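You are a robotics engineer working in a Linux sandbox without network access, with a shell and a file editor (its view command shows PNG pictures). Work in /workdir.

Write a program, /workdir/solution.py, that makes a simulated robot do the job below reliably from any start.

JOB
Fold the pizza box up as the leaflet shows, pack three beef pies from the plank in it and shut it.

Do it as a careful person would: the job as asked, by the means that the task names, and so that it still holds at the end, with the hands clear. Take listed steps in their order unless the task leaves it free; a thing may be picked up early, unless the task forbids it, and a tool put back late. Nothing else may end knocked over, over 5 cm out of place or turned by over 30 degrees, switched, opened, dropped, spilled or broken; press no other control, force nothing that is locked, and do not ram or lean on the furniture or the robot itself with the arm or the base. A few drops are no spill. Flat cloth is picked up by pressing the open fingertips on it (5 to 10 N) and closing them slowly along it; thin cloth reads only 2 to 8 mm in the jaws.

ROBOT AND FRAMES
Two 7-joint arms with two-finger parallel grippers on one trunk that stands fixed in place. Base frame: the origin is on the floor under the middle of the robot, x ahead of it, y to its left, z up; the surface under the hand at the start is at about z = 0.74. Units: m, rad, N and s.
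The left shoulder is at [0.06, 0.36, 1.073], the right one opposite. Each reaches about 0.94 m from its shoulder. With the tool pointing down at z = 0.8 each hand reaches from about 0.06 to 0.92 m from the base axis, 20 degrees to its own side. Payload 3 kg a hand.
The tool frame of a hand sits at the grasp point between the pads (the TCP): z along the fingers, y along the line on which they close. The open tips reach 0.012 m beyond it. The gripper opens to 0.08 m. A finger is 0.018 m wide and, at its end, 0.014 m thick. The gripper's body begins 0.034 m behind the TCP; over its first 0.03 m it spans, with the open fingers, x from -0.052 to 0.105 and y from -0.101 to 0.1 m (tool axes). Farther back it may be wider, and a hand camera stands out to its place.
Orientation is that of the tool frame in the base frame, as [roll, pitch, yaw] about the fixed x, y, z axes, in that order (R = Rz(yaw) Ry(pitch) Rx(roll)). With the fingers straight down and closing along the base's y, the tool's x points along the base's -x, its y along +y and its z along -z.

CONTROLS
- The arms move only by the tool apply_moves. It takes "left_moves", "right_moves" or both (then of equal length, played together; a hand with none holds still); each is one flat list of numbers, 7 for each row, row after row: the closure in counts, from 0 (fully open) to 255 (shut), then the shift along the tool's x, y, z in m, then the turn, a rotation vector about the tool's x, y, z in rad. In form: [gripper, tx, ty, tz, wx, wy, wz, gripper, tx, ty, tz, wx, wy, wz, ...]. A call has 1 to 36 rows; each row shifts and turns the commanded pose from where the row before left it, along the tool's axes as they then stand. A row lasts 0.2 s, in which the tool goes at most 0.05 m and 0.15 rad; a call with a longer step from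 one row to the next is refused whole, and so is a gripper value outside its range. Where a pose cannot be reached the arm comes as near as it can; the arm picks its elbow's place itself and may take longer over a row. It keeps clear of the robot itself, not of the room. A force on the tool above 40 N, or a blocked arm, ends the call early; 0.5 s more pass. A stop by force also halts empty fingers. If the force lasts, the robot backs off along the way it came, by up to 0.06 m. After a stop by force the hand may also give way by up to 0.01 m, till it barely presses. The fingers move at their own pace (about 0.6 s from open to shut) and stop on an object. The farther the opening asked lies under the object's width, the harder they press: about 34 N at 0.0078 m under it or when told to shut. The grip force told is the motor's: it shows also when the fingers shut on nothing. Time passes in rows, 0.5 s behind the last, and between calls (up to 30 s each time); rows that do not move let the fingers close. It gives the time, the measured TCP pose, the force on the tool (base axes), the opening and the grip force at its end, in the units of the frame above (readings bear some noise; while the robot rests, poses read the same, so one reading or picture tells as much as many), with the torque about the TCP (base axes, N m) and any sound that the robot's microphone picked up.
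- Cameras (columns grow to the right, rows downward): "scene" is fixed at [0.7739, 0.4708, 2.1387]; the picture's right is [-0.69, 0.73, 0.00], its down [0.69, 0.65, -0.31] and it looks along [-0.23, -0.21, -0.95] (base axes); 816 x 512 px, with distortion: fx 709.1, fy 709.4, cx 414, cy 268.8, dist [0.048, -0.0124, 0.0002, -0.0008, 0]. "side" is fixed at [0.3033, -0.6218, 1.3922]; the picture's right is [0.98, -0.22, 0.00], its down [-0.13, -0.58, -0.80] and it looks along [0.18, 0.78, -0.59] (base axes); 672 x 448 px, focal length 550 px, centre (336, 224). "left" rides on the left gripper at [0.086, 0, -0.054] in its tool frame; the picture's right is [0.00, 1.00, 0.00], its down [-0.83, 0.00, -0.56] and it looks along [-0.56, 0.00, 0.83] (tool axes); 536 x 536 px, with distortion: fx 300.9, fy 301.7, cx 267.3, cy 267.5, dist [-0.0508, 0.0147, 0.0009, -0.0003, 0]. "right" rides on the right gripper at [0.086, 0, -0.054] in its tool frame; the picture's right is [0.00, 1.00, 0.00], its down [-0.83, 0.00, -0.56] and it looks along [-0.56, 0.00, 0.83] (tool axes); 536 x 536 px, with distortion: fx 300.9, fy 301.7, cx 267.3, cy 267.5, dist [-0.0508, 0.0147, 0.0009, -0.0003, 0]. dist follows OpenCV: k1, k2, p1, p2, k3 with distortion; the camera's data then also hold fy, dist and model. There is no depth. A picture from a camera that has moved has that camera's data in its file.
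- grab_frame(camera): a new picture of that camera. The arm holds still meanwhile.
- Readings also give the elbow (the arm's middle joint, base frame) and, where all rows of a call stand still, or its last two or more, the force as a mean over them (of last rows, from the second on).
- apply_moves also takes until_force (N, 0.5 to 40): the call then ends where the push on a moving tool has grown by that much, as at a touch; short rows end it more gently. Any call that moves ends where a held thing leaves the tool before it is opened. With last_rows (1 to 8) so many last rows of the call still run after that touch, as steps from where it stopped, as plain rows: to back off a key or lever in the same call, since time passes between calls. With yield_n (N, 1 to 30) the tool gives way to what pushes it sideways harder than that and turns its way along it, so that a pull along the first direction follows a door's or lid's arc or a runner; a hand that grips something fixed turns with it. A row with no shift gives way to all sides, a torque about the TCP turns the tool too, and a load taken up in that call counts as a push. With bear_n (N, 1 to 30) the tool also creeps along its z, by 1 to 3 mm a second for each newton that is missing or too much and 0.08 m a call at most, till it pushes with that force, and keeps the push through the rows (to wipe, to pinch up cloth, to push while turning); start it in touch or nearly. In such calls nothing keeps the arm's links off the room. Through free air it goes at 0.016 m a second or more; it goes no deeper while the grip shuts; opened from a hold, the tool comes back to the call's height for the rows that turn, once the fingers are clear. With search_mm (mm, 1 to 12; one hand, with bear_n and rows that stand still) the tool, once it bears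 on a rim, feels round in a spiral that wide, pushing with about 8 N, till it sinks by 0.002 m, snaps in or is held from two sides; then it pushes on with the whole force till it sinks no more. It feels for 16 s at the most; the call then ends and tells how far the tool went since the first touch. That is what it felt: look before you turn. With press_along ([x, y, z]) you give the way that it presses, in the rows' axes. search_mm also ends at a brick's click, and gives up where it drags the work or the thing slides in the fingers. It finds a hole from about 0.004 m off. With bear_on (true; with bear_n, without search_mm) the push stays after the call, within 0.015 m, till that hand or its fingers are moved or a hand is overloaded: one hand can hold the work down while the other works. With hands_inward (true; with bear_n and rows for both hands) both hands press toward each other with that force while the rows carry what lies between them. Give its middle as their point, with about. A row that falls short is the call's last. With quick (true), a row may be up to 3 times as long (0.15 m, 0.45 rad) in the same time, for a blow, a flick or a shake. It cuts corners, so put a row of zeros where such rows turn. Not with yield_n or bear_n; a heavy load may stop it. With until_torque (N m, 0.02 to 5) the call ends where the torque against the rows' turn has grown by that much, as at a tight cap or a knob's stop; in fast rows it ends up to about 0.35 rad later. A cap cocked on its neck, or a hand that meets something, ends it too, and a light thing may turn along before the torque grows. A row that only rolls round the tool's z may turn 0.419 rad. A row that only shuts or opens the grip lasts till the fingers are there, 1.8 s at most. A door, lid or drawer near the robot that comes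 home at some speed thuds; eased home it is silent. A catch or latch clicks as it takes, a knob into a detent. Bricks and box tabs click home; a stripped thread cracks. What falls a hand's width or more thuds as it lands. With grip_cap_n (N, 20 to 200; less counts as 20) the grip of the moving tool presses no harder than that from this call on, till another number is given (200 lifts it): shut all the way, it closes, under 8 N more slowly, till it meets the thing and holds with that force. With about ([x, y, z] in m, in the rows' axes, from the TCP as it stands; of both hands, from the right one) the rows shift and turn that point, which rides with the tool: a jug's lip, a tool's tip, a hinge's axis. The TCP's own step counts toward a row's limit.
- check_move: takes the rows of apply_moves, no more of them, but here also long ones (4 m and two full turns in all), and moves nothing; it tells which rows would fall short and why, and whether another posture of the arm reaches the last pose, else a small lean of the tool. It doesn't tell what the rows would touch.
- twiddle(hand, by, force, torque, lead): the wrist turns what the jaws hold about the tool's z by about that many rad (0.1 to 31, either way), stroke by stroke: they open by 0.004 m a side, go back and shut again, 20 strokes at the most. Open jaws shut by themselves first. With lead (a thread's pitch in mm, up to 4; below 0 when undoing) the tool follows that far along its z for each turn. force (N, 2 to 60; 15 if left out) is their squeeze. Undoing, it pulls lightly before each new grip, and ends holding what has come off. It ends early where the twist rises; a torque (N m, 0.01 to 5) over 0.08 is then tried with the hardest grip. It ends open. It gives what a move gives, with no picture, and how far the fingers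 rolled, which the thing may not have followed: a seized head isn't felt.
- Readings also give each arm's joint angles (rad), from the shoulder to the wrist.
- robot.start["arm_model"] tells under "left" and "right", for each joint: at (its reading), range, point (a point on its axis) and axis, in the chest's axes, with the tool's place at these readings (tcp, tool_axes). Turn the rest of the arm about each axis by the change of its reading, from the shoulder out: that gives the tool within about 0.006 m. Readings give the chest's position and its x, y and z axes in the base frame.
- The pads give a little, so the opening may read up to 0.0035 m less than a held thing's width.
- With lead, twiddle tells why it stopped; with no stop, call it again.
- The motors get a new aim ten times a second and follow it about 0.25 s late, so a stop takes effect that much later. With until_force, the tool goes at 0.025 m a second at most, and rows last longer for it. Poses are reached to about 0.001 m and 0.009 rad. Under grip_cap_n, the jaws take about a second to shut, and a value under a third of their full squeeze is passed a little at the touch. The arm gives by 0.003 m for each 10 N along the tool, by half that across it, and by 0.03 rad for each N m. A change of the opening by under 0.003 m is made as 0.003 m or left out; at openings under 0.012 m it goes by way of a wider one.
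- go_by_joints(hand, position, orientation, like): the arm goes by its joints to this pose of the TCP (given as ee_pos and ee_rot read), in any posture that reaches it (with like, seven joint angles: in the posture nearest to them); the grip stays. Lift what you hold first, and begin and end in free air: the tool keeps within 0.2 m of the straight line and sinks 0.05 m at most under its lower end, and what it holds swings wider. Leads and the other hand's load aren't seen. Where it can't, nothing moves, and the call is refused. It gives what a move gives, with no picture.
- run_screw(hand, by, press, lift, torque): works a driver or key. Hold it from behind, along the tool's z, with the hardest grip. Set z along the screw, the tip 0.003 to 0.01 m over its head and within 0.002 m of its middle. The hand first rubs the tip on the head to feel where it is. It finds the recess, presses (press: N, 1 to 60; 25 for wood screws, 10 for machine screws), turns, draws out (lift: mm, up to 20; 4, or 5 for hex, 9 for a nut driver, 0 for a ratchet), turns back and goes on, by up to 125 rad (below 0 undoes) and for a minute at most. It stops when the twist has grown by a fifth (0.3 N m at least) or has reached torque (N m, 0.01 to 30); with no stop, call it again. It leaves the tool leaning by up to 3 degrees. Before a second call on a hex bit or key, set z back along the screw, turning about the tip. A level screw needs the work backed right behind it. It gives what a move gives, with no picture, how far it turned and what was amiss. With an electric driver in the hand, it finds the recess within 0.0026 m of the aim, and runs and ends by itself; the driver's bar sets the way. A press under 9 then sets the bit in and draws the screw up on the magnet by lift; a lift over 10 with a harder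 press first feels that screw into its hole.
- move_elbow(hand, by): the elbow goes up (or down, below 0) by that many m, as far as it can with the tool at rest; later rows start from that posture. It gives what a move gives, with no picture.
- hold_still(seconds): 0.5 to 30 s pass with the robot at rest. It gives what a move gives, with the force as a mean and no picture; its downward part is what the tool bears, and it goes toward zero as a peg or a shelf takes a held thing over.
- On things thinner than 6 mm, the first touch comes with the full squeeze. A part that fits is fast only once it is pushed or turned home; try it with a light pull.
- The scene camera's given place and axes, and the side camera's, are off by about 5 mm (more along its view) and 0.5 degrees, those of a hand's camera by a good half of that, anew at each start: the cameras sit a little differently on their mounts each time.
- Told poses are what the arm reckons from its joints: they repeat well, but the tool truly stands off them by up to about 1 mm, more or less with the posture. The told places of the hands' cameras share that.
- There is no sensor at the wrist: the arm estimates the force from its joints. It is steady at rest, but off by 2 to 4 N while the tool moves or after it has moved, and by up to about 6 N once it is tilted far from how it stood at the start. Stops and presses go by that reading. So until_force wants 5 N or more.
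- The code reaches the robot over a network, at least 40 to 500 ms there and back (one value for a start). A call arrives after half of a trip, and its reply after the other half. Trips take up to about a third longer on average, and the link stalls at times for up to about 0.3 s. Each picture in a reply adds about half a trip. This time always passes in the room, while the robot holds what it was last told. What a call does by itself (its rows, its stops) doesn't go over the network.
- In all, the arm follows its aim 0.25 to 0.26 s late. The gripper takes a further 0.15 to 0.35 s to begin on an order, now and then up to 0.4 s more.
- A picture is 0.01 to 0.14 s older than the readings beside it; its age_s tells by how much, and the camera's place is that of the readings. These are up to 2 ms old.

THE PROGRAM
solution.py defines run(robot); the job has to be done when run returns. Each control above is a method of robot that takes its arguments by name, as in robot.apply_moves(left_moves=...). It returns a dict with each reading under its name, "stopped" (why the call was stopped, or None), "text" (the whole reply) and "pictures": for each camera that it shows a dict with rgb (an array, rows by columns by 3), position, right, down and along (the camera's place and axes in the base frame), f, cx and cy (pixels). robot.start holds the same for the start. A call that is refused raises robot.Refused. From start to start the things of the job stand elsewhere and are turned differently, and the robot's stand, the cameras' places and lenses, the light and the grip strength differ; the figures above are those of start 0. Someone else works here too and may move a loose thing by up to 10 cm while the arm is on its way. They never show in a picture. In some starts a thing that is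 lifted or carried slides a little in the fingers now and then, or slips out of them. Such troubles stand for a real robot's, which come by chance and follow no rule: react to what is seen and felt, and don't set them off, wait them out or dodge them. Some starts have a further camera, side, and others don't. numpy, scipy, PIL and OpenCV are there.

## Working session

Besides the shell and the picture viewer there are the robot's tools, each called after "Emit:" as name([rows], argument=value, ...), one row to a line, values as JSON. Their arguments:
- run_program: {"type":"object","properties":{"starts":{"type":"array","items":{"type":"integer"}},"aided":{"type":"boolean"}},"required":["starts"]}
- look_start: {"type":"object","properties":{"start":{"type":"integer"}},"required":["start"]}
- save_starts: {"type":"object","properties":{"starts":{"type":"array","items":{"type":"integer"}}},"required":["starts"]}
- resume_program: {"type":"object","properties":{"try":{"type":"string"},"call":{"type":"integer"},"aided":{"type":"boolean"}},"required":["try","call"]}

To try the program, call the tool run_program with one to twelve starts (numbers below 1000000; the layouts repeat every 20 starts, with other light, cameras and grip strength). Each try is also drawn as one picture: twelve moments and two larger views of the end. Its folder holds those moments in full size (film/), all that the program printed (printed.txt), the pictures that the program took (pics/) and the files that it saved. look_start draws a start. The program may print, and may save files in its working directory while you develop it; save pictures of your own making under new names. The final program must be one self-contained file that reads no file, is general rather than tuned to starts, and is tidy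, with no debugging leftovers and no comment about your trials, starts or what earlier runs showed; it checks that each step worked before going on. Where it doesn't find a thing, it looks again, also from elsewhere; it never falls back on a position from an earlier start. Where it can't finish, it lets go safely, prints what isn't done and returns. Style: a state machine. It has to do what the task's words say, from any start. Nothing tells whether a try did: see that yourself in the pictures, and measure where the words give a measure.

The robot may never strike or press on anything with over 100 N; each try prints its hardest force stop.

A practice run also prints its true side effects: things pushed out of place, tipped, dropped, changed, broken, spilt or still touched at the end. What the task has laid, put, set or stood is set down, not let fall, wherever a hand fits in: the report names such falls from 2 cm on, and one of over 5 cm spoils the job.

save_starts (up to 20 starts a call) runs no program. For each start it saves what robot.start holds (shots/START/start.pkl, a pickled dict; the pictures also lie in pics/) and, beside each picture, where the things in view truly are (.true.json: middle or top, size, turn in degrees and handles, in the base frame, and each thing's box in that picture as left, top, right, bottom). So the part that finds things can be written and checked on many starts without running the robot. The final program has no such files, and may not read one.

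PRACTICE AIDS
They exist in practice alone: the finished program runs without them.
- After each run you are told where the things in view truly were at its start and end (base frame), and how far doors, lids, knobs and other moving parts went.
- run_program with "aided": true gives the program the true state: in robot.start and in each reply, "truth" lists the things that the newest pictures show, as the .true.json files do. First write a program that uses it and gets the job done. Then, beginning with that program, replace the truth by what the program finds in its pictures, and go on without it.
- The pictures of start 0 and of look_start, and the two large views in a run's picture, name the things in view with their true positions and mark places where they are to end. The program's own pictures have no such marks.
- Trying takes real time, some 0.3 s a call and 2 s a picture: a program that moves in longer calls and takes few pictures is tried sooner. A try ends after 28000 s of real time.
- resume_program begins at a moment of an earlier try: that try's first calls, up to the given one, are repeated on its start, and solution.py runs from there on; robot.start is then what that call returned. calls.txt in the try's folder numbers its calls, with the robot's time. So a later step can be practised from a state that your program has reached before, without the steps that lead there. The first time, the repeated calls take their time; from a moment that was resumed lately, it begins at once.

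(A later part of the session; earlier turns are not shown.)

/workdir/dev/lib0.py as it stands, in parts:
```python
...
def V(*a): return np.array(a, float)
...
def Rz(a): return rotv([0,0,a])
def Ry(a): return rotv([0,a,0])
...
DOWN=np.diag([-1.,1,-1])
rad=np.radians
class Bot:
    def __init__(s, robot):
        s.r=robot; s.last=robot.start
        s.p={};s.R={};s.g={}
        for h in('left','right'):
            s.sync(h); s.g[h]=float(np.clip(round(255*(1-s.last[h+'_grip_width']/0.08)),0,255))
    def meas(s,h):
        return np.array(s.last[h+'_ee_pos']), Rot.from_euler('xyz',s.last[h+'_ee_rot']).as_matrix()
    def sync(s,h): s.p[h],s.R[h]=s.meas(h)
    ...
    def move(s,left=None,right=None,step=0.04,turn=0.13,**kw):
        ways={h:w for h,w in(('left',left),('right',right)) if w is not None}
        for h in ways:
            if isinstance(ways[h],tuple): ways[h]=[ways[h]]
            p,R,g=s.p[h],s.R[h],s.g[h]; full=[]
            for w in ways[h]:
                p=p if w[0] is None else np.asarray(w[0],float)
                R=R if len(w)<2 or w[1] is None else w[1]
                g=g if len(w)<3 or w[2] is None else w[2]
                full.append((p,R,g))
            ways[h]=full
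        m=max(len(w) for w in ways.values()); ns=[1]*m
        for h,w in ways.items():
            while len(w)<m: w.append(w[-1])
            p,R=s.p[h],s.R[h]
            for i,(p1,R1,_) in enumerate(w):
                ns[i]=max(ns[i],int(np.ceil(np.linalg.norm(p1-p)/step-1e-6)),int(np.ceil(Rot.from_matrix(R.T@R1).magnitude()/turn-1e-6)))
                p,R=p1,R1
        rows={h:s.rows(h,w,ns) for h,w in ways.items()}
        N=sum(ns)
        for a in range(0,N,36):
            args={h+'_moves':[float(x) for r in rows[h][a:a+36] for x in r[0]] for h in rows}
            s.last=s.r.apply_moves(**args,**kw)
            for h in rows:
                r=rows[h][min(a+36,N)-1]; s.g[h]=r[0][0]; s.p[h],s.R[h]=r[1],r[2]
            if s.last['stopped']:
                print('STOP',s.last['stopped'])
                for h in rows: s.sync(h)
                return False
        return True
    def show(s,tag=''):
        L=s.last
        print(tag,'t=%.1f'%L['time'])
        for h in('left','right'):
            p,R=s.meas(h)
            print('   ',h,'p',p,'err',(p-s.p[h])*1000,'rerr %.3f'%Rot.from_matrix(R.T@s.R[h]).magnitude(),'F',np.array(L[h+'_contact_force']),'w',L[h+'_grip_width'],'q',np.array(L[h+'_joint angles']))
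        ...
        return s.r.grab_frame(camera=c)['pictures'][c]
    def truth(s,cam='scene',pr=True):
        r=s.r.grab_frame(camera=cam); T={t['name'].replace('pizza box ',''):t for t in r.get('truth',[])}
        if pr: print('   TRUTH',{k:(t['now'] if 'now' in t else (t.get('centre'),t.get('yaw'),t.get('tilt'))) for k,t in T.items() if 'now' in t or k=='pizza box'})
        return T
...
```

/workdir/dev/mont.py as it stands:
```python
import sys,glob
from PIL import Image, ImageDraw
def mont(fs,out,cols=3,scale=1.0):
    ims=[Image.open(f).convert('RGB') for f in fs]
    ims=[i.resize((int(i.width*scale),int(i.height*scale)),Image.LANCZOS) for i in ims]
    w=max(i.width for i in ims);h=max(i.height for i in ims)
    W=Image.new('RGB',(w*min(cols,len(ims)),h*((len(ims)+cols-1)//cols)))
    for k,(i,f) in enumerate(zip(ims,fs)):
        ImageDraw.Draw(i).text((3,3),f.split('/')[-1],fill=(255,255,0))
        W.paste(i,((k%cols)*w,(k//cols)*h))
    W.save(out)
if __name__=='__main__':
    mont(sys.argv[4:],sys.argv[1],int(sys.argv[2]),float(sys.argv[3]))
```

```bash
cd /workdir; d=$(ls -d runs/* | tail -1); grep -v '^left_\|^right_\|^chest\|joints allow' $d/printed.txt | cut -c1-700
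```

```text
{'stopped': None, 'text': 'every row is in reach', 'every row is in reach': '', 'truth': [{'name': 'pizza box', 'centre': [0.462, -0.012, 0.741], 'size': [0.183, 0.193, 0.003], 'yaw': -177.0, 'tilt': 0, 'foot_top_z': [0.74, 0.743]}, {'name': 'beef pie', 'centre': [0.536, 0.318, 0.766], 'size': [0.056, 0.056, 0.028], 'yaw': -100.0, 'tilt': 0, 'foot_top_z': [0.752, 0.78]}, {'name': 'pizza box inside', 'top': [0.462, -0.014, 0.743], 'size': [0.156, 0.156], 'yaw': -177.0}, {'name': 'beef pie', 'centre': [0.344, 0.354, 0.766], 'size': [0.056, 0.056, 0.028], 'yaw': -20.0, 'tilt': 0, 'foot_top_z': [0.752, 0.78]}, {'name': 'beef pie', 'centre': [0.438, 0.324, 0.766], 'size': [0.056, 0.056, 0.028], '
 t=3.2
    left p [0.3188 0.2304 0.9401] err [-0.2942 -0.4537  0.1   ] rerr 0.003 F [-3.  -2.   0.1] w 0.0799 q [ 0.412 -0.616  0.068  3.028  0.058  0.733 -1.096]
    right p [ 0.4656 -0.0818  0.8407] err [-0.0635  0.1041  0.7   ] rerr 0.002 F [0.3 1.7 0.3] w 0.0799 q [ 0.527  0.264  0.07   2.424 -0.04   0.456 -0.995]
 right t=4.3 p [ 0.4661 -0.0813  0.762 ] err [0.4 0.6 0. ] F [ 0.1 -0.1  0.5] w 0.0799 
STOP stopped in row 6 (right hand): the force on the tool changed by as much as was asked; the commanded pose now lies on the row's line, as far along as the tool got
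touch right t=6.1 p [ 0.4655 -0.0816  0.7552] err [0. 0. 0.] F [-0.4 -0.6  1.9] w 0.0799 stopped in row 6 (right hand): the force on the tool changed by as much as was asked; the commanded pose now lies on the row's line, as far along as the tool got
time: 6.1
stopped in row 6 (right hand): the force on the tool changed by as much as was asked; the commanded pose now lies on the row's line, as far along as the tool got
bear right t=7.6 p [ 0.4656 -0.0815  0.755 ] err [ 0.1  0.1 -0.2] F [-5.3 -4.3 19.3] w 0.0799 
time: 7.6
 t=9.4
    left p [0.3532 0.0517 0.8391] err [-0.2804 -0.7088 -0.9   ] rerr 0.006 F [-1.3 -1.6 -1. ] w 0.0799 q [ 0.525  0.14   0.265  2.639 -0.098  0.375 -0.639]
    right p [ 0.4659 -0.0813  0.755 ] err [ 0.4  0.3 -0.2] rerr 0.002 F [-5.1 -2.7 18.9] w 0.0799 q [ 0.536  0.501  0.051  2.374 -0.086  0.269 -0.96 ]
 t=10.4
    left p [0.3527 0.0517 0.7621] err [-0.7804 -0.7088  0.1   ] rerr 0.004 F [-2.7 -1.8 -1.5] w 0.0799 q [ 0.616  0.393  0.134  2.588 -0.283  0.176 -0.497]
    right p [ 0.4662 -0.0811  0.7551] err [ 0.7  0.5 -0.1] rerr 0.000 F [-5.9 -4.3 19.4] w 0.0799 q [ 0.536  0.503  0.051  2.374 -0.086  0.269 -0.96 ]
   TRUTH {'pizza box': ([0.463, -0.012, 0.741], -177.0, 0), 'back wall': 0.1, 'right front ear': -0.0, 'right side': 0.1, 'front wall': -0.0, 'right back ear': 0.1, 'left back ear': 0.1, 'wall top': -0.0, 'left side': 0.1, 'inner wall': -0.0, 'lid': -0.1, 'right lid wing': 0.0}
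STOP stopped in row 6 (left hand): the force on the tool changed by as much as was asked; the commanded pose now lies on the row's line, as far along as the tool got
touch left t=12.2 p [0.3526 0.0522 0.7553] err [0. 0. 0.] F [-2.  -1.1 -0.9] w 0.0799 stopped in row 6 (left hand): the force on the tool changed by as much as was asked; the commanded pose now lies on the row's line, as far along as the tool got
 left t=14.4 p [0.2995 0.0497 0.7624] err [-0.1  0.1  0.4] F [-2.  -1.6 -0.4] w 0.0 
STOP stopped in row 7 (left hand): the force on the tool changed by as much as was asked; the commanded pose now lies on the row's line, as far along as the tool got
touch table left t=16.3 p [0.2995 0.0493 0.7523] err [0. 0. 0.] F [-1.7 -1.7 -0.1] w 0.0 stopped in row 7 (left hand): the force on the tool changed by as much as was asked; the commanded pose now lies on the row's line, as far along as the tool got
 left t=17.1 p [0.2992 0.0493 0.7534] err [-0.4 -0.3  0.1] F [-1.4 -1.7 -0.7] w 0.0 
STOP stopped in row 6 (left hand): the force on the tool changed by as much as was asked; the commanded pose now lies on the row's line, as far along as the tool got
touch edge left t=19.0 p [0.3073 0.0509 0.7529] err [0. 0. 0.] F [-1.7 -2.7  0. ] w 0.0 stopped in row 6 (left hand): the force on the tool changed by as much as was asked; the commanded pose now lies on the row's line, as far along as the tool got
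   TRUTH {'pizza box': ([0.464, -0.012, 0.741], -177.0, 0), 'back wall': 0.1, 'right front ear': 0.0, 'right side': 0.2, 'right back ear': 0.1, 'left back ear': 0.1, 'left side': 0.1, 'front wall': -0.0, 'lid': -0.1, 'wall top': -0.0, 'inner wall': -0.0, 'right lid wing': 0.0}
2 left t=19.8 p [0.3079 0.0501 0.7543] err [ 0.1 -0.8 -0.3] F [-2.7 -1.4 -0.7] w 0.0 
   TRUTH {'pizza box': ([0.464, -0.012, 0.741], -177.0, 0), 'back wall': 0.1, 'right front ear': 0.0, 'right side': 0.4, 'right back ear': 0.1, 'left back ear': 0.1, 'left side': 0.1, 'front wall': -0.0, 'lid': -0.1, 'wall top': -0.0, 'inner wall': -0.0, 'right lid wing': 0.0}
5 left t=20.8 p [0.3081 0.0506 0.7569] err [ 0.1 -0.3 -0.2] F [-2.2 -1.9 -0.9] w 0.0 
   TRUTH {'pizza box': ([0.465, -0.012, 0.741], -177.0, 0), 'back wall': 0.1, 'right front ear': 0.0, 'right side': 0.4, 'right back ear': 0.1, 'left back ear': 0.1, 'left side': 0.1, 'front wall': -0.0, 'lid': -0.1, 'wall top': -0.0, 'inner wall': -0.0, 'right lid wing': 0.0}
10 left t=22.1 p [0.3087 0.0499 0.7617] err [ 0.2 -1.1  0.5] F [-1.7 -2.  -1. ] w 0.0 
   TRUTH {'pizza box': ([0.465, -0.012, 0.741], -177.0, 0), 'back wall': 0.1, 'right front ear': 0.0, 'right side': 0.4, 'right back ear': 0.1, 'left back ear': 0.1, 'left side': 0.1, 'front wall': -0.0, 'lid': -0.1, 'wall top': -0.0, 'inner wall': -0.0, 'right lid wing': 0.0}
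15 left t=23.3 p [0.3097 0.0499 0.7659] err [ 0.3 -1.1  0.6] F [-2.4 -2.2 -2. ] w 0.0 
   TRUTH {'pizza box': ([0.465, -0.012, 0.741], -177.0, 0), 'back wall': 0.1, 'right front ear': 0.0, 'right side': 0.4, 'right back ear': 0.1, 'left back ear': 0.1, 'left side': 0.1, 'front wall': -0.0, 'lid': -0.1, 'wall top': -0.0, 'inner wall': -0.0, 'right lid wing': 0.0}
20 left t=24.6 p [0.3111 0.0506 0.7699] err [ 0.4 -0.5  0.6] F [-1.8 -1.7 -1.1] w 0.0 
   TRUTH {'pizza box': ([0.465, -0.012, 0.741], -177.0, 0), 'back wall': 0.1, 'right front ear': 0.0, 'right side': 0.4, 'right back ear': 0.1, 'left back ear': 0.1, 'left side': 0.1, 'front wall': -0.0, 'lid': -0.1, 'wall top': -0.0, 'inner wall': -0.0, 'right lid wing': 0.0}
30 left t=26.2 p [0.3143 0.0502 0.7767] err [ 0.1 -1.1 -0.2] F [-1.5 -1.1 -0.9] w 0.0 
   TRUTH {'pizza box': ([0.465, -0.012, 0.741], -177.0, 0), 'back wall': 0.1, 'right front ear': 0.0, 'right side': 0.4, 'right back ear': 0.1, 'left back ear': 0.1, 'left side': 0.1, 'front wall': -0.0, 'lid': -0.1, 'wall top': -0.0, 'inner wall': -0.0, 'right lid wing': 0.0}
40 left t=27.9 p [0.3189 0.0503 0.7843] err [-0.1 -1.2  0.5] F [-1.9 -1.1 -1.1] w 0.0 
   TRUTH {'pizza box': ([0.465, -0.012, 0.741], -177.0, 0), 'back wall': 0.1, 'right front ear': 0.0, 'right side': 0.4, 'right back ear': 0.1, 'left back ear': 0.1, 'left side': 0.1, 'front wall': -0.0, 'lid': -0.1, 'wall top': -0.0, 'inner wall': -0.0, 'right lid wing': 0.0}
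   TRUTH {'pizza box': ([0.465, -0.012, 0.741], -177.0, 0), 'back wall': 0.1, 'right front ear': 0.0, 'right side': 0.4, 'right back ear': 0.1, 'left back ear': 0.1, 'left side': 0.1, 'lid': -0.1, 'front wall': -0.0, 'wall top': -0.0, 'right lid wing': 0.0, 'left lid wing': -0.0}
   TRUTH {'pizza box': ([0.465, -0.012, 0.741], -177.0, 0), 'back wall': 0.1, 'right front ear': 0.0, 'right side': 0.4, 'right back ear': 0.1, 'left back ear': 0.1, 'left side': 0.1, 'lid': -0.1, 'front wall': -0.0, 'wall top': -0.0, 'right lid wing': 0.0, 'left lid wing': -0.0}
 t=28.7
    left p [0.2893 0.0494 0.7845] err [ 0.2451 -0.5438  0.7462] rerr 0.013 F [-1.5 -2.2 -0.4] w 0.0 q [ 0.703  0.258  0.166  2.731 -0.284  0.161 -0.374]
    right p [ 0.4675 -0.0806  0.755 ] err [ 2.   1.  -0.2] rerr 0.006 F [-1.7 -2.  19.5] w 0.0799 q [ 0.534  0.503  0.051  2.37  -0.084  0.269 -0.96 ]
```

```bash
cd /workdir/dev; python3 - <<'E'
s=open('lib0.py').read()
s=s.replace("print('STOP',s.last['stopped'])","if 'as much as was asked' not in s.last['stopped']: log('STOP',s.last['stopped'])")
s=s.replace("class Bot:","""_LOG=open('log.txt','w')
def log(*a): print(*a,file=_LOG,flush=True)
class Bot:""")
s=s.replace("print(tag","log(tag").replace("print('   ","log('   ")
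i=s.index("    def truth(")
s=s[:i]+'''    def truth(s,cam='scene',pr=True,keys=None):
        r=s.r.grab_frame(camera=cam); T={t['name'].replace('pizza box ',''):t for t in r.get('truth',[])}
        if pr:
            b=T.get('pizza box',{})
            log('      T',b.get('centre'),b.get('yaw'),b.get('tilt'),{k:t['now'] for k,t in T.items() if 'now' in t and (abs(t['now'])>0.7 if keys is None else k in keys)})
        return T
    def brief(s,h,tag=''):
        L=s.last;p,R=s.meas(h)
        ex=[l for l in L['text'].split('\\n') if not l.startswith(('left_','right_','time','chest','stopped')) and 'joints allow' not in l]
        log(tag,h[0],'t=%.1f'%L['time'],'p',(s.B.T@(p-s.c)*1000).round(1),'e',(s.B.T@(p-s.p[h])*1000).round(1),'F',(s.B.T@np.array(L[h+'_contact_force'])).round(1),'w',L[h+'_grip_width'],'S' if L['stopped'] else '',*ex)
    c=np.zeros(3);B=np.eye(3)
    def frame(s,T):
        t=T['pizza box']; s.c=V(*t['centre'][:2],0.74); s.B=Rz(rad(t['yaw']+180))
    def W(s,u,v,z): return s.c+s.B@V(u,v,z)/1000
'''
open('lib0.py','w').write(s)
E
cat > last.sh <<'E'
#!/bin/bash
d=$(ls -d /workdir/runs/* | sort -V | tail -1); echo $d; cat $d/log.txt | cut -c1-${1:-260}; tail -5 $d/printed.txt | cut -c1-300
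E
chmod +x last.sh
cat > e4.py <<'E'
def run(robot):
    b=Bot(robot); b.frame(b.truth()); W=b.W; B=b.B
    Rr=B@Rz(rad(90))@DOWN
    Rl=B@Rz(rad(-90))@DOWN
    b.move(right=(W(0,-70,100),Rr,0),left=(W(-130,250,200),Rl,0))
    b.move(right=(W(0,-70,17),)); b.move(right=(W(0,-70,6),),step=0.003); b.brief('right','hold')
    for name,tilt,pre in(('A',5,2.0),):
        R=B@Ry(rad(-tilt))@Rz(rad(-90))@DOWN
        # inner bottom corner of the outer finger
        sy=np.sign((B.T@R)[0,1])*-1
        off=V(0,sy*0.04,0.012)
        P=lambda u,v,z: W(u,v,z)-R@off
        b.move(left=[(P(-146,60,80),R,0),(P(-146,60,8),)]); b.brief('left')
        b.move(left=(P(-146,60,-4),),until_force=6,step=0.002); b.brief('left','table')
        q=B.T@(b.p['left']+R@off-b.c)*1000; log(q); z0=q[2]+0.3
        b.move(left=(P(-146,60,z0),))
        for u in(-141,-140,-139,-138,-137,-136):
            b.move(left=(P(u,60,z0),),step=0.002); b.brief('left',str(u))
        b.truth('left'); b.brief('right')
        for a in (2,5,10,15,20,30,40):
            b.move(left=(P(-91.5-44.5*np.cos(rad(a)),60,z0+46*np.sin(rad(a))),),step=0.002); b.brief('left',str(a)); b.truth('left')
        b.move(left=(b.p['left']+B@V(-0.02,0,0),)); b.truth('side')
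E
cat lib0.py e4.py > ../solution.py
```

```text
(no output)
```

Emit:
run_program(starts=[13], aided=true)

```text
start 13: the program ran to its end; ended at 25 s after 30 calls; force stops 0; side effects: pz box is still touched; picture: runs/005_start13/film.png
truly, at the start (base frame, m): pizza box middle [0.462, -0.012, 0.741], turned -177.0 degrees; beef pie middle [0.536, 0.318, 0.766], turned -100.0 degrees; pizza box inside top [0.462, -0.014, 0.743], turned -177.0 degrees; beef pie middle [0.344, 0.354, 0.766], turned -20.0 degrees; beef pie middle [0.438, 0.324, 0.766], turned -60.0 degrees; plank middle [0.439, 0.33, 0.746], turned 80.0 degrees; pizza box right side middle [0.347, -0.018, 0.741], turned to 0.0 degrees (shut 90.0, open 0.0); pizza box back wall middle [0.468, -0.133, 0.741], turned to -0.0 degrees (shut 90.0, open 0.0); pizza box right back ear middle [0.353, -0.138, 0.741], turned to 0.0 degrees (shut 90.0, open 0.0); pizza box front wall middle [0.456, 0.108, 0.741], turned to -0.0 degrees (shut 90.0, open 0.0); pizza box right front ear middle [0.341, 0.104, 0.741], turned to -0.0 degrees (shut 90.0, open 0.0); pizza box left side middle [0.578, -0.007, 0.741], turned to 0.0 degrees (shut 90.0, open 0.0); pizza box wall top middle [0.455, 0.136, 0.741], turned to -0.0 degrees (shut 90.0, open 0.0); pizza box left back ear middle [0.584, -0.127, 0.741], turned to 0.0 degrees (shut 90.0, open 0.0); pizza box inner wall middle [0.453, 0.162, 0.741], turned to 0.0 degrees (shut 90.0, open 0.0); pizza box lid middle [0.474, -0.248, 0.741], turned to 0.0 degrees (shut 90.0, open 0.0)
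truly, at the end (base frame, m): pizza box middle [0.466, -0.012, 0.741], turned -178.0 degrees; beef pie middle [0.536, 0.318, 0.766], turned -100.0 degrees; pizza box inside top [0.466, -0.014, 0.743], turned -178.0 degrees; beef pie middle [0.344, 0.354, 0.766], turned -20.0 degrees; beef pie middle [0.438, 0.324, 0.766], turned -60.0 degrees; pizza box back wall middle [0.471, -0.133, 0.741], turned to 0.0 degrees (shut 90.0, open 0.0); pizza box right side middle [0.35, -0.017, 0.742], turned to 0.0 degrees (shut 90.0, open 0.0); pizza box right front ear middle [0.346, 0.105, 0.742], turned to 0.0 degrees (shut 90.0, open 0.0); pizza box right back ear middle [0.355, -0.137, 0.742], turned to 0.1 degrees (shut 90.0, open 0.0); pizza box left back ear middle [0.586, -0.128, 0.742], turned to 0.1 degrees (shut 90.0, open 0.0); pizza box front wall middle [0.461, 0.108, 0.742], turned to 0.0 degrees (shut 90.0, open 0.0); pizza box left side middle [0.581, -0.008, 0.742], turned to 0.1 degrees (shut 90.0, open 0.0); pizza box wall top middle [0.46, 0.136, 0.742], turned to -0.0 degrees (shut 90.0, open 0.0); pizza box inner wall middle [0.459, 0.163, 0.742], turned to -0.0 degrees (shut 90.0, open 0.0); pizza box lid middle [0.475, -0.249, 0.741], turned to 0.0 degrees (shut 90.0, open 0.0); pizza box right lid wing middle [0.369, -0.256, 0.741], turned to 0.0 degrees (shut 90.0, open 0.0)
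truly, parts that move: pizza box right side turns from 90 (shut) to 0 (open) degrees: 0 at the start, 0 to 0.1 on the way, 0 at the end; pizza box back wall turns from 90 (shut) to 0 (open) degrees: -0 at the start, -0 to 0.1 on the way, 0 at the end; pizza box right back ear turns from 90 (shut) to 0 (open) degrees: 0 at the start, 0 to 0.1 on the way, 0.1 at the end; pizza box front wall turns from 90 (shut) to 0 (open) degrees: -0 at the start, -0 to -0 on the way, 0 at the end; pizza box right front ear turns from 90 (shut) to 0 (open) degrees: -0 at the start, -0 to -0 on the way, 0 at the end; pizza box left side turns from 90 (shut) to 0 (open) degrees: 0 at the start, 0 to 0.1 on the way, 0.1 at the end; pizza box wall top turns from 90 (shut) to 0 (open) degrees: -0 at the start, -0 to -0 on the way, -0 at the end; pizza box left back ear turns from 90 (shut) to 0 (open) degrees: 0 at the start, 0 to 0.1 on the way, 0.1 at the end
```

```bash
/workdir/dev/last.sh
```

```text
/workdir/runs/005_start13
      T [0.462, -0.012, 0.741] -177.0 0 {}
hold r t=5.8 p [  0.  -70.1  15.3] e [ 0.  -0.1  9.3] F [-6.7 -4.7 24.5] w 0.0799 
 l t=8.1 p [-108.3   59.7   23.6] e [-1.1 -0.3  0.2] F [-2.2 -1.8  0.4] w 0.0799 
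table l t=9.8 p [-107.7   59.7   16.5] e [0. 0. 0.] F [-1.2 -2.1  1.4] w 0.0799 S
[-146.5241   59.7196    1.0594]
-141 l t=11.7 p [-101.9   59.8   16.7] e [ 0.3 -0.2 -0.1] F [-1.  -2.4 -0.5] w 0.0799 
-140 l t=12.4 p [-101.3   59.1   16.6] e [-0.1 -0.9 -0.2] F [-1.2 -2.3 -0.3] w 0.0799 
-139 l t=13.2 p [-99.7  59.8  16.6] e [ 0.5 -0.2 -0.2] F [-1.6 -2.5 -0.3] w 0.0799 
-138 l t=14.0 p [-99.7  59.7  16.6] e [-0.5 -0.3 -0.2] F [-1.6 -2.5 -0.1] w 0.0799 
-137 l t=14.7 p [-98.5  59.8  16.4] e [-0.3 -0.2 -0.4] F [-1.2 -2.4 -0.2] w 0.0799 
-136 l t=15.5 p [-97.   60.   16.6] e [ 0.2 -0.  -0.2] F [-1.3 -2.6 -0.2] w 0.0799 
      T [0.466, -0.012, 0.741] -178.0 0 {}
 r t=15.5 p [  0.5 -69.7  15.5] e [0.5 0.3 9.5] F [ 0.2 -0.3  1. ] w 0.0799 
2 l t=16.3 p [-96.9  60.   18.4] e [ 0.3 -0.  -0. ] F [-1.3 -2.4 -0.5] w 0.0799 
      T [0.466, -0.012, 0.741] -178.0 0 {}
5 l t=17.4 p [-97.3  60.2  20.6] e [-0.3  0.2 -0.2] F [-1.8 -2.3 -1.7] w 0.0799 
      T [0.466, -0.012, 0.741] -178.0 0 {}
10 l t=18.6 p [-96.8  59.8  24.6] e [-0.3 -0.2 -0.2] F [-2.2 -2.8 -0.7] w 0.0799 
      T [0.466, -0.012, 0.741] -178.0 0 {}
15 l t=19.8 p [-95.7  59.8  29.1] e [-0.  -0.2  0.4] F [-2.8 -1.6 -1.4] w 0.0799 
      T [0.466, -0.012, 0.741] -178.0 0 {}
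20 l t=21.1 p [-94.3  60.   32.2] e [ 0.2  0.  -0.3] F [-2.5 -1.7 -1.7] w 0.0799 
      T [0.466, -0.012, 0.741] -178.0 0 {}
30 l t=22.5 p [-90.6  60.   39.8] e [0.7 0.  0. ] F [-1.5 -2.4 -1.3] w 0.0799 
      T [0.466, -0.012, 0.741] -178.0 0 {}
40 l t=23.9 p [-86.7  60.1  46.2] e [ 0.1  0.1 -0.2] F [-1.9 -2.1 -1. ] w 0.0799 
      T [0.466, -0.012, 0.741] -178.0 0 {}
      T [0.466, -0.012, 0.741] -178.0 0 {}
```

```bash
cd /workdir/dev; cat > e4.py <<'E'
def run(robot):
    b=Bot(robot); b.frame(b.truth()); W=b.W; B=b.B
    Rr=B@Rz(rad(90))@DOWN
    Rl=B@Rz(rad(-90))@DOWN
    b.move(right=(W(0,-70,100),Rr,0),left=(W(-130,250,200),Rl,0))
    b.move(right=(W(0,-70,17),)); b.move(right=[(None,)]*8,bear_n=30,bear_on=True); b.brief('right','hold')
    for name,tilt,pre in(('A',5,2.0),):
        R=B@Ry(rad(-tilt))@Rz(rad(-90))@DOWN
        # inner bottom corner of the outer finger
        sy=np.sign((B.T@R)[0,1])*-1
        off=V(0,sy*0.04,0.012)
        P=lambda u,v,z: W(u,v,z)-R@off
        b.move(left=[(P(-146,60,80),R,0),(P(-146,60,8),)]); b.brief('left')
        b.move(left=(P(-146,60,-4),),until_force=6,step=0.002); b.brief('left','table')
        q=B.T@(b.p['left']+R@off-b.c)*1000; log(q); z0=q[2]+0.3
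        b.move(left=(P(-146,60,z0),))
        for u in(-141,-140,-139,-138,-137,-136,-135):
            b.move(left=(P(u,60,z0),),step=0.002); b.brief('left',str(u))
        b.truth('left'); b.brief('right')
        for a in (2,5,10,15,20,30,40):
            b.move(left=(P(-91.5-43.5*np.cos(rad(a)),60,z0+46*np.sin(rad(a))),),step=0.002); b.brief('left',str(a)); b.truth('left')
        b.move(left=(b.p['left']+B@V(-0.02,0,0),)); b.truth('side')
E
cat lib0.py e4.py > ../solution.py
```

```text
(no output)
```

Emit:
run_program(starts=[13], aided=true)

```text
start 13: the program ran to its end; ended at 26 s after 31 calls; force stops 0; side effects: pz box is still touched; picture: runs/006_start13/film.png
truly, at the start (base frame, m): pizza box middle [0.462, -0.012, 0.741], turned -177.0 degrees; beef pie middle [0.536, 0.318, 0.766], turned -100.0 degrees; pizza box inside top [0.462, -0.014, 0.743], turned -177.0 degrees; beef pie middle [0.344, 0.354, 0.766], turned -20.0 degrees; beef pie middle [0.438, 0.324, 0.766], turned -60.0 degrees; plank middle [0.439, 0.33, 0.746], turned 80.0 degrees; pizza box right side middle [0.347, -0.018, 0.741], turned to 0.0 degrees (shut 90.0, open 0.0); pizza box back wall middle [0.468, -0.133, 0.741], turned to -0.0 degrees (shut 90.0, open 0.0); pizza box right back ear middle [0.353, -0.138, 0.741], turned to 0.0 degrees (shut 90.0, open 0.0); pizza box front wall middle [0.456, 0.108, 0.741], turned to -0.0 degrees (shut 90.0, open 0.0); pizza box right front ear middle [0.341, 0.104, 0.741], turned to -0.0 degrees (shut 90.0, open 0.0); pizza box left side middle [0.578, -0.007, 0.741], turned to 0.0 degrees (shut 90.0, open 0.0); pizza box wall top middle [0.455, 0.136, 0.741], turned to -0.0 degrees (shut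 90.0, open 0.0); pizza box left back ear middle [0.584, -0.127, 0.741], turned to 0.0 degrees (shut 90.0, open 0.0); pizza box inner wall middle [0.453, 0.162, 0.741], turned to 0.0 degrees (shut 90.0, open 0.0); pizza box lid middle [0.474, -0.248, 0.741], turned to 0.0 degrees (shut 90.0, open 0.0)
truly, at the end (base frame, m): pizza box middle [0.465, -0.011, 0.741], turned -177.0 degrees; beef pie middle [0.536, 0.318, 0.766], turned -100.0 degrees; pizza box inside top [0.465, -0.013, 0.743], turned -177.0 degrees; beef pie middle [0.344, 0.354, 0.766], turned -20.0 degrees; beef pie middle [0.438, 0.324, 0.766], turned -60.0 degrees; pizza box back wall middle [0.47, -0.132, 0.741], turned to 0.2 degrees (shut 90.0, open 0.0); pizza box right side middle [0.349, -0.016, 0.742], turned to 0.6 degrees (shut 90.0, open 0.0); pizza box right front ear middle [0.344, 0.106, 0.742], turned to -0.0 degrees (shut 90.0, open 0.0); pizza box right back ear middle [0.355, -0.136, 0.742], turned to 0.1 degrees (shut 90.0, open 0.0); pizza box left back ear middle [0.586, -0.126, 0.742], turned to 0.2 degrees (shut 90.0, open 0.0); pizza box front wall middle [0.46, 0.11, 0.742], turned to -0.0 degrees (shut 90.0, open 0.0); pizza box left side middle [0.581, -0.006, 0.742], turned to 0.1 degrees (shut 90.0, open 0.0); pizza box wall top middle [0.459, 0.137, 0.742], turned to -0.0 degrees (shut 90.0, open 0.0); pizza box inner wall middle [0.457, 0.164, 0.742], turned to -0.0 degrees (shut 90.0, open 0.0); pizza box lid middle [0.475, -0.247, 0.742], turned to -0.2 degrees (shut 90.0, open 0.0); pizza box right lid wing middle [0.37, -0.255, 0.742], turned to -0.0 degrees (shut 90.0, open 0.0)
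truly, parts that move: pizza box right side turns from 90 (shut) to 0 (open) degrees: 0 at the start, 0 to 0.6 on the way, 0.6 at the end; pizza box back wall turns from 90 (shut) to 0 (open) degrees: -0 at the start, -0 to 0.2 on the way, 0.2 at the end; pizza box right back ear turns from 90 (shut) to 0 (open) degrees: 0 at the start, 0 to 0.1 on the way, 0.1 at the end; pizza box front wall turns from 90 (shut) to 0 (open) degrees: -0 at the start, -0 to -0 on the way, -0 at the end; pizza box right front ear turns from 90 (shut) to 0 (open) degrees: -0 at the start, -0 to -0 on the way, -0 at the end; pizza box left side turns from 90 (shut) to 0 (open) degrees: 0 at the start, 0 to 0.1 on the way, 0.1 at the end; pizza box wall top turns from 90 (shut) to 0 (open) degrees: -0 at the start, -0 to -0 on the way, -0 at the end; pizza box left back ear turns from 90 (shut) to 0 (open) degrees: 0 at the start, 0 to 0.2 on the way, 0.2 at the end
```

```bash
/workdir/dev/last.sh
```

```text
/workdir/runs/006_start13
      T [0.462, -0.012, 0.741] -177.0 0 {}
hold r t=6.6 p [  0.3 -69.6  15.3] e [ 0.3  0.4 -1.7] F [-8.7 -5.6 29.6] w 0.0799 
 l t=8.8 p [-108.4   59.7   24.1] e [-1.2 -0.3  0.7] F [-1.7 -1.8  0.2] w 0.0799 
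table l t=10.4 p [-108.7   58.8   16.7] e [0. 0. 0.] F [-1.3 -1.4 -0.1] w 0.0799 S
[-147.4752   58.7681    1.2594]
-141 l t=12.3 p [-101.7   60.5   16.9] e [ 0.5  0.5 -0.1] F [-0.8 -0.5 -0.5] w 0.0799 
-140 l t=13.1 p [-100.8   60.7   17.4] e [0.4 0.7 0.4] F [-0.5 -0.4 -1. ] w 0.0799 
-139 l t=13.8 p [-100.    60.9   17.4] e [0.1 0.9 0.4] F [-2.  -0.3 -0.9] w 0.0799 
-138 l t=14.6 p [-99.6  61.1  17.4] e [-0.4  1.1  0.4] F [-3.1 -0.2 -1.1] w 0.0799 
-137 l t=15.3 p [-98.9  60.9  17.4] e [-0.7  0.9  0.4] F [-4.4  0.  -0.6] w 0.0799 
-136 l t=16.1 p [-98.7  60.8  17.3] e [-1.5  0.8  0.3] F [-6.   0.3 -0.3] w 0.0799 
-135 l t=16.8 p [-97.7  61.4  17.1] e [-1.5  1.4  0.1] F [-7.7  0.9  0.7] w 0.0799 
      T [0.465, -0.011, 0.741] -177.0 0 {}
 r t=16.8 p [  2.1 -68.8  14.9] e [ 2.1  1.2 -2.1] F [-3.5 -3.7 29.1] w 0.0799 
2 l t=17.7 p [-97.3  60.9  17.6] e [-1.2  0.9 -1. ] F [-7.1  0.2 -0.7] w 0.0799 
      T [0.465, -0.011, 0.741] -177.0 0 {}
5 l t=18.8 p [-95.4  60.9  21. ] e [ 0.6  0.9 -0. ] F [-0.4 -1.5  0. ] w 0.0799 
      T [0.465, -0.011, 0.741] -178.0 0 {}
10 l t=20.0 p [-94.2  61.1  25.3] e [1.3 1.1 0.3] F [-1.6  0.1 -0.6] w 0.0799 
      T [0.465, -0.011, 0.741] -178.0 0 {}
15 l t=21.3 p [-93.9  60.4  29.2] e [0.8 0.4 0.3] F [-2.  -0.3  0.2] w 0.0799 
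      T [0.465, -0.011, 0.741] -178.0 0 {}
20 l t=22.3 p [-93.1  60.5  32.5] e [ 0.5  0.5 -0.2] F [-1.7 -0.7 -0.3] w 0.0799 
      T [0.465, -0.011, 0.741] -178.0 0 {}
30 l t=23.8 p [-89.2  61.1  40.3] e [1.1 1.1 0.3] F [-1.8 -0.7 -1. ] w 0.0799 
      T [0.465, -0.011, 0.741] -178.0 0 {}
40 l t=25.2 p [-85.3  60.4  46.7] e [0.8 0.4 0.1] F [-1.9 -0.8 -0.2] w 0.0799 
      T [0.465, -0.011, 0.741] -177.0 0 {}
      T [0.465, -0.011, 0.741] -177.0 0 {}
```

```bash
cd /workdir/dev; cat >> lib0.py <<'E'
    def tr(s,keys=None):
        T={t['name'].replace('pizza box ',''):t for t in s.last.get('truth',[])}
        b=T.get('pizza box',{})
        return str((b.get('centre'),b.get('yaw'),b.get('tilt')))+str({k:t['now'] for k,t in T.items() if 'now' in t and (abs(t['now'])>0.7 if keys is None else k in keys)})
E
cat > e4.py <<'E'
def run(robot):
    t0=time.time()
    b=Bot(robot); b.frame(b.truth()); W=b.W; B=b.B
    log('wall',time.time()-t0)
    Rr=B@Rz(rad(90))@DOWN
    Rl=B@Rz(rad(-90))@DOWN
    b.move(right=(W(0,-70,100),Rr,0),left=(W(-130,250,200),Rl,255))
    b.move(right=(W(0,-70,17),)); b.move(right=[(None,)]*8,bear_n=30,bear_on=True); b.brief('right','hold')
    log('wall',time.time()-t0)
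    R=Rl
    P=lambda u,v,z: W(u-14,v,z+12)
    b.move(left=[(P(-146,60,80),R,255),(P(-146,60,5),)]); b.brief('left')
    b.move(left=(P(-146,60,-4),),until_force=6,step=0.002); b.brief('left','table')
    z0=(b.p['left'][2]-0.752)*1000-0.3
    for u in(-140,-137,-134,-132):
        b.move(left=(P(u,60,z0),),step=0.002); b.brief('left',str(u)+b.tr(['right side']))
    b.truth('left'); b.brief('right')
    for a in (1,2,3,4,6,8,12,20):
        b.move(left=(P(-91.5-40.5*np.cos(rad(a)),60,z0+46*np.sin(rad(a))),),step=0.002); b.brief('left',str(a)+b.tr(['right side']))
    log('wall',time.time()-t0)
    b.truth('left')
    log('wall',time.time()-t0)
E
cat lib0.py e4.py > ../solution.py
```

```text
(no output)
```

Emit:
run_program(starts=[13], aided=true)

```text
start 13: the program ran to its end; ended at 22 s after 20 calls; force stops 2, the hardest at 40 N; side effects: pz box is still touched; picture: runs/007_start13/film.png
truly, at the start (base frame, m): pizza box middle [0.462, -0.012, 0.741], turned -177.0 degrees; beef pie middle [0.536, 0.318, 0.766], turned -100.0 degrees; pizza box inside top [0.462, -0.014, 0.743], turned -177.0 degrees; beef pie middle [0.344, 0.354, 0.766], turned -20.0 degrees; beef pie middle [0.438, 0.324, 0.766], turned -60.0 degrees; plank middle [0.439, 0.33, 0.746], turned 80.0 degrees; pizza box right side middle [0.347, -0.018, 0.741], turned to 0.0 degrees (shut 90.0, open 0.0); pizza box back wall middle [0.468, -0.133, 0.741], turned to -0.0 degrees (shut 90.0, open 0.0); pizza box right back ear middle [0.353, -0.138, 0.741], turned to 0.0 degrees (shut 90.0, open 0.0); pizza box front wall middle [0.456, 0.108, 0.741], turned to -0.0 degrees (shut 90.0, open 0.0); pizza box right front ear middle [0.341, 0.104, 0.741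], turned to -0.0 degrees (shut 90.0, open 0.0); pizza box left side middle [0.578, -0.007, 0.741], turned to 0.0 degrees (shut 90.0, open 0.0); pizza box wall top middle [0.455, 0.136, 0.741], turned to -0.0 degrees (shut 90.0, open 0.0); pizza box left back ear middle [0.584, -0.127, 0.741], turned to 0.0 degrees (shut 90.0, open 0.0); pizza box inner wall middle [0.453, 0.162, 0.741], turned to 0.0 degrees (shut 90.0, open 0.0); pizza box lid middle [0.474, -0.248, 0.741], turned to 0.0 degrees (shut 90.0, open 0.0)
truly, at the end (base frame, m): pizza box middle [0.469, -0.014, 0.741], turned -178.0 degrees; beef pie middle [0.536, 0.318, 0.766], turned -100.0 degrees; pizza box inside top [0.469, -0.015, 0.743], turned -178.0 degrees; beef pie middle [0.344, 0.354, 0.766], turned -20.0 degrees; beef pie middle [0.438, 0.324, 0.766], turned -60.0 degrees; pizza box back wall middle [0.473, -0.134, 0.741], turned to 0.0 degrees (shut 90.0, open 0.0); pizza box right side middle [0.354, -0.017, 0.742], turned to 0.0 degrees (shut 90.0, open 0.0); pizza box right front ear middle [0.35, 0.105, 0.742], turned to 0.0 degrees (shut 90.0, open 0.0); pizza box right back ear middle [0.358, -0.137, 0.742], turned to 0.1 degrees (shut 90.0, open 0.0); pizza box left back ear middle [0.588, -0.13, 0.742], turned to 0.2 degrees (shut 90.0, open 0.0); pizza box left side middle [0.585, -0.01, 0.742], turned to 0.1 degrees (shut 90.0, open 0.0); pizza box front wall middle [0.466, 0.107, 0.742], turned to 0.1 degrees (shut 90.0, open 0.0); pizza box lid middle [0.476, -0.25, 0.742], turned to -0.0 degrees (shut 90.0, open 0.0); pizza box wall top middle [0.465, 0.134, 0.742], turned to 0.0 degrees (shut 90.0, open 0.0); pizza box inner wall middle [0.464, 0.161, 0.742], turned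 to 0.0 degrees (shut 90.0, open 0.0); pizza box right lid wing middle [0.371, -0.256, 0.742], turned to 0.0 degrees (shut 90.0, open 0.0)
truly, parts that move: pizza box right side turns from 90 (shut) to 0 (open) degrees: 0 at the start, 0 to 0.1 on the way, 0 at the end; pizza box back wall turns from 90 (shut) to 0 (open) degrees: -0 at the start, -0 to 0.1 on the way, 0 at the end; pizza box right back ear turns from 90 (shut) to 0 (open) degrees: 0 at the start, 0 to 0.1 on the way, 0.1 at the end; pizza box front wall turns from 90 (shut) to 0 (open) degrees: -0 at the start, -0 to 0.1 on the way, 0.1 at the end; pizza box right front ear turns from 90 (shut) to 0 (open) degrees: -0 at the start, -0 to -0 on the way, 0 at the end; pizza box left side turns from 90 (shut) to 0 (open) degrees: 0 at the start, 0 to 0.1 on the way, 0.1 at the end; pizza box wall top turns from 90 (shut) to 0 (open) degrees: -0 at the start, -0 to -0 on the way, 0 at the end; pizza box left back ear turns from 90 (shut) to 0 (open) degrees: 0 at the start, 0 to 0.2 on the way, 0.2 at the end
```

```bash
/workdir/dev/last.sh; cd /workdir; d=$(ls -d runs/* | tail -1); python3 dev/mont.py pics/m.png 3 1 $(ls runs/006*/pics/*left.png | sed -n 2p) $(ls $d/pics/*left.png | tail -2)
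```

```text
/workdir/runs/007_start13
      T [0.462, -0.012, 0.741] -177.0 0 {}
wall 1.5291125774383545
hold r t=6.6 p [  0.2 -69.6  15.3] e [ 0.2  0.4 -1.7] F [-8.6 -5.6 29.7] w 0.0799 
wall 8.938818454742432
 l t=8.8 p [-160.7   59.3   17.6] e [-0.7 -0.7  0.6] F [-2.1 -1.7  0.4] w 0.0 
table l t=10.5 p [-160.8   59.4   12.2] e [0. 0. 0.] F [-1.6 -2.1 -0.7] w 0.0 S
STOP stopped in row 3 (left hand): the force on the tool passed its limit at 40 N (the readings are from after the stop); the commanded pose is now the measured one
-140([0.463, -0.012, 0.741], -177.0, 0){'right side': 0.0} l t=11.6 p [-158.2   59.6   12.3] e [0. 0. 0.] F [-1.9 -1.7 -0.4] w 0.007 S stops so far: 1, the hardest at 40 N
-137([0.464, -0.012, 0.741], -177.0, 0){'right side': 0.0} l t=12.9 p [-152.2   59.9   12.2] e [-1.2 -0.1  0.3] F [-5.7 -1.5  2.3] w 0.0  stops so far: 1, the hardest at 40 N
STOP stopped in row 2 (left hand): the force on the tool passed its limit at 40 N (the readings are from after the stop); the commanded pose is now the measured one
-134([0.469, -0.013, 0.741], -178.0, 0){'right side': 0.0} l t=14.3 p [-146.9   60.6   11.9] e [0. 0. 0.] F [-2.5 -1.6 -0.7] w 0.0 S stops so far: 2, the hardest at 40 N
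-132([0.469, -0.014, 0.741], -178.0, 0){'right side': 0.0} l t=15.0 p [-146.5   59.9   12.1] e [-0.5 -0.1  0.2] F [-2.7 -1.  -0.7] w 0.0  stops so far: 2, the hardest at 40 N
      T [0.469, -0.014, 0.741] -178.0 0 {}
 r t=15.0 p [  0.7 -69.3  15.7] e [ 0.7  0.7 -1.3] F [-0.3 -0.6  0.8] w 0.0799  stops so far: 2, the hardest at 40 N
1([0.469, -0.014, 0.741], -178.0, 0){'right side': 0.0} l t=15.9 p [-146.3   59.8   13.3] e [-0.3 -0.2  0.6] F [-2.4 -1.2 -0.6] w 0.0  stops so far: 2, the hardest at 40 N
2([0.469, -0.014, 0.741], -178.0, 0){'right side': 0.0} l t=16.6 p [-146.4   60.    14.3] e [-0.4  0.   0.8] F [-2.6 -1.  -0.8] w 0.0  stops so far: 2, the hardest at 40 N
3([0.469, -0.014, 0.741], -178.0, 0){'right side': 0.0} l t=17.4 p [-146.5   60.1   14.7] e [-0.5  0.1  0.4] F [-2.3 -0.7 -1.3] w 0.0  stops so far: 2, the hardest at 40 N
4([0.469, -0.014, 0.741], -178.0, 0){'right side': 0.0} l t=18.1 p [-146.5   60.1   15.5] e [-0.6  0.1  0.4] F [-2.4 -1.3 -1.1] w 0.0  stops so far: 2, the hardest at 40 N
6([0.469, -0.014, 0.741], -178.0, 0){'right side': 0.0} l t=18.9 p [-146.6   60.    16.7] e [-0.8 -0.  -0. ] F [-2.5 -1.3 -0.8] w 0.0  stops so far: 2, the hardest at 40 N
8([0.469, -0.014, 0.741], -178.0, 0){'right side': 0.0} l t=19.6 p [-146.5   60.1   18.6] e [-0.8  0.1  0.3] F [-2.7 -0.6 -1. ] w 0.0  stops so far: 2, the hardest at 40 N
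12([0.469, -0.014, 0.741], -178.0, 0){'right side': 0.0} l t=20.6 p [-146.3   59.6   22.2] e [-1.2 -0.4  0.7] F [-3.4 -0.9 -1. ] w 0.0  stops so far: 2, the hardest at 40 N
20([0.469, -0.014, 0.741], -178.0, 0){'right side': 0.0} l t=22.0 p [-144.9   60.    27.8] e [-1.3 -0.   0.2] F [-2.  -1.6 -1.9] w 0.0  stops so far: 2, the hardest at 40 N
wall 43.70585632324219
      T [0.469, -0.014, 0.741] -178.0 0 {}
wall 45.32937431335449
```

View /workdir/pics/m.png

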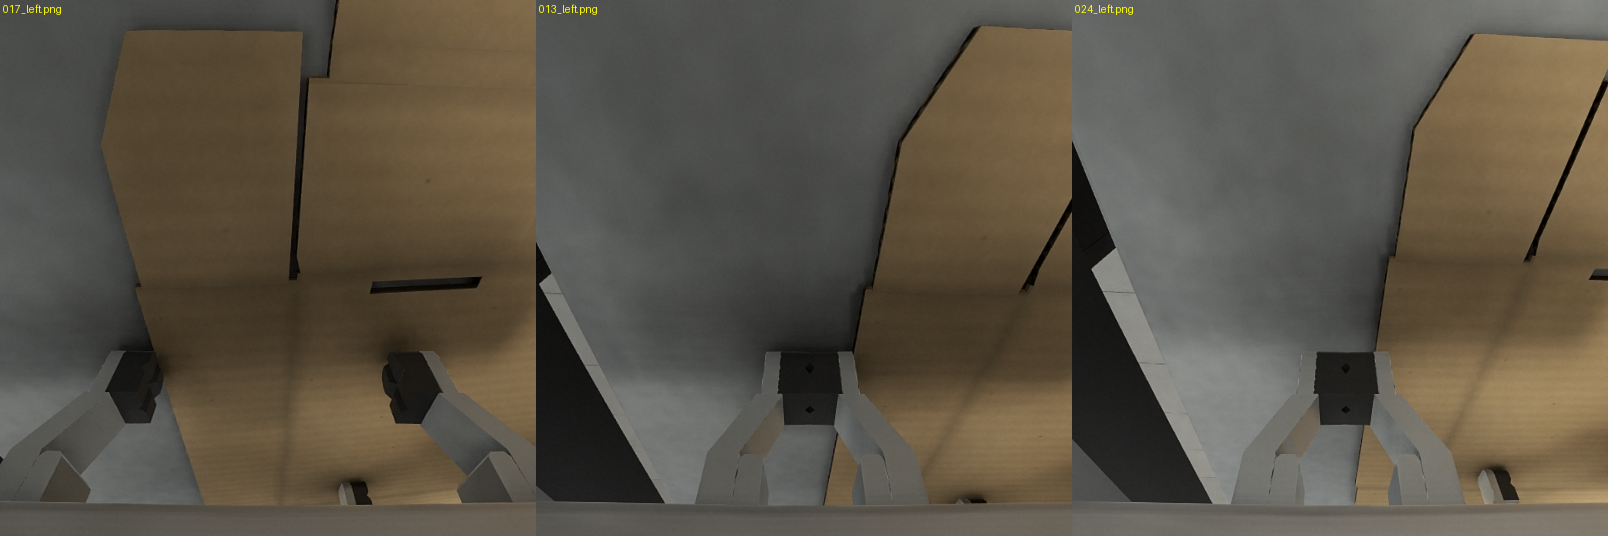

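```bash
cd /workdir/dev; cat >> lib0.py <<'E'
    def T(s): return {t['name'].replace('pizza box ',''):t for t in s.last.get('truth',[])}
    def F(s,h): return s.B.T@np.array(s.last[h+'_contact_force'])
E
cat > e4.py <<'E'
def run(robot):
    b=Bot(robot); b.frame(b.truth()); W=b.W; B=b.B
    Rr=B@Rz(rad(90))@DOWN
    Rl=B@Rz(rad(-90))@DOWN
    b.move(right=(W(0,-70,100),Rr,0),left=(W(-130,250,200),Rl,255))
    b.move(right=(W(0,-70,17),)); b.move(right=[(None,)]*8,bear_n=30,bear_on=True); b.brief('right','hold')
    for name,R,g,off in(('closed',Rl,255,V(0,1,0)*0.014),('pad',B@Ry(rad(-3))@Rz(rad(-90))@DOWN,0,V(0,-0.04,0)),('xface',B@DOWN,255,V(-0.009,0,0))):
        log(name)
        if name!='xface': off=off*np.sign((B.T@R)[0,1])
        off=off+V(0,0,0.012)
        b.frame(b.T())
        P=lambda u,v,z: W(u,v,z)-R@off
        v=70
        b.move(left=[(P(-144,v,80),R,g),(P(-144,v,5),)]);
        b.move(left=(P(-144,v,-4),),until_force=6,step=0.002); b.brief('left','table')
        z0=(b.p['left']+R@off-b.c)[2]*1000+0.5; log(z0)
        b.move(left=(P(-144,v,z0),))
        u=-140;F0=b.F('left')
        while u<-128:
            b.move(left=(P(u,v,z0),),step=0.002); b.brief('left',str(u)+b.tr(['right side']))
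            if (b.F('left')-F0)[0]<-10: break
            u+=2
        for a in (1,2,3,4,6,8,12,20):
            b.move(left=(P(-91.5+(u+91.5)*np.cos(rad(a)),v,z0+46*np.sin(rad(a))),),step=0.002); b.brief('left',str(a)+b.tr(['right side']))
            if a==6 and b.T()['right side']['now']<2: break
        else: 
            b.truth('left')
            b.move(left=(b.p['left']+b.B@V(-0.01,0,0.0),)); b.brief('left','off'+b.tr(['right side']))
        b.move(left=(b.p['left']+b.B@V(-0.01,0,0.05),))
E
cat lib0.py e4.py > ../solution.py
```

```text
(no output)
```

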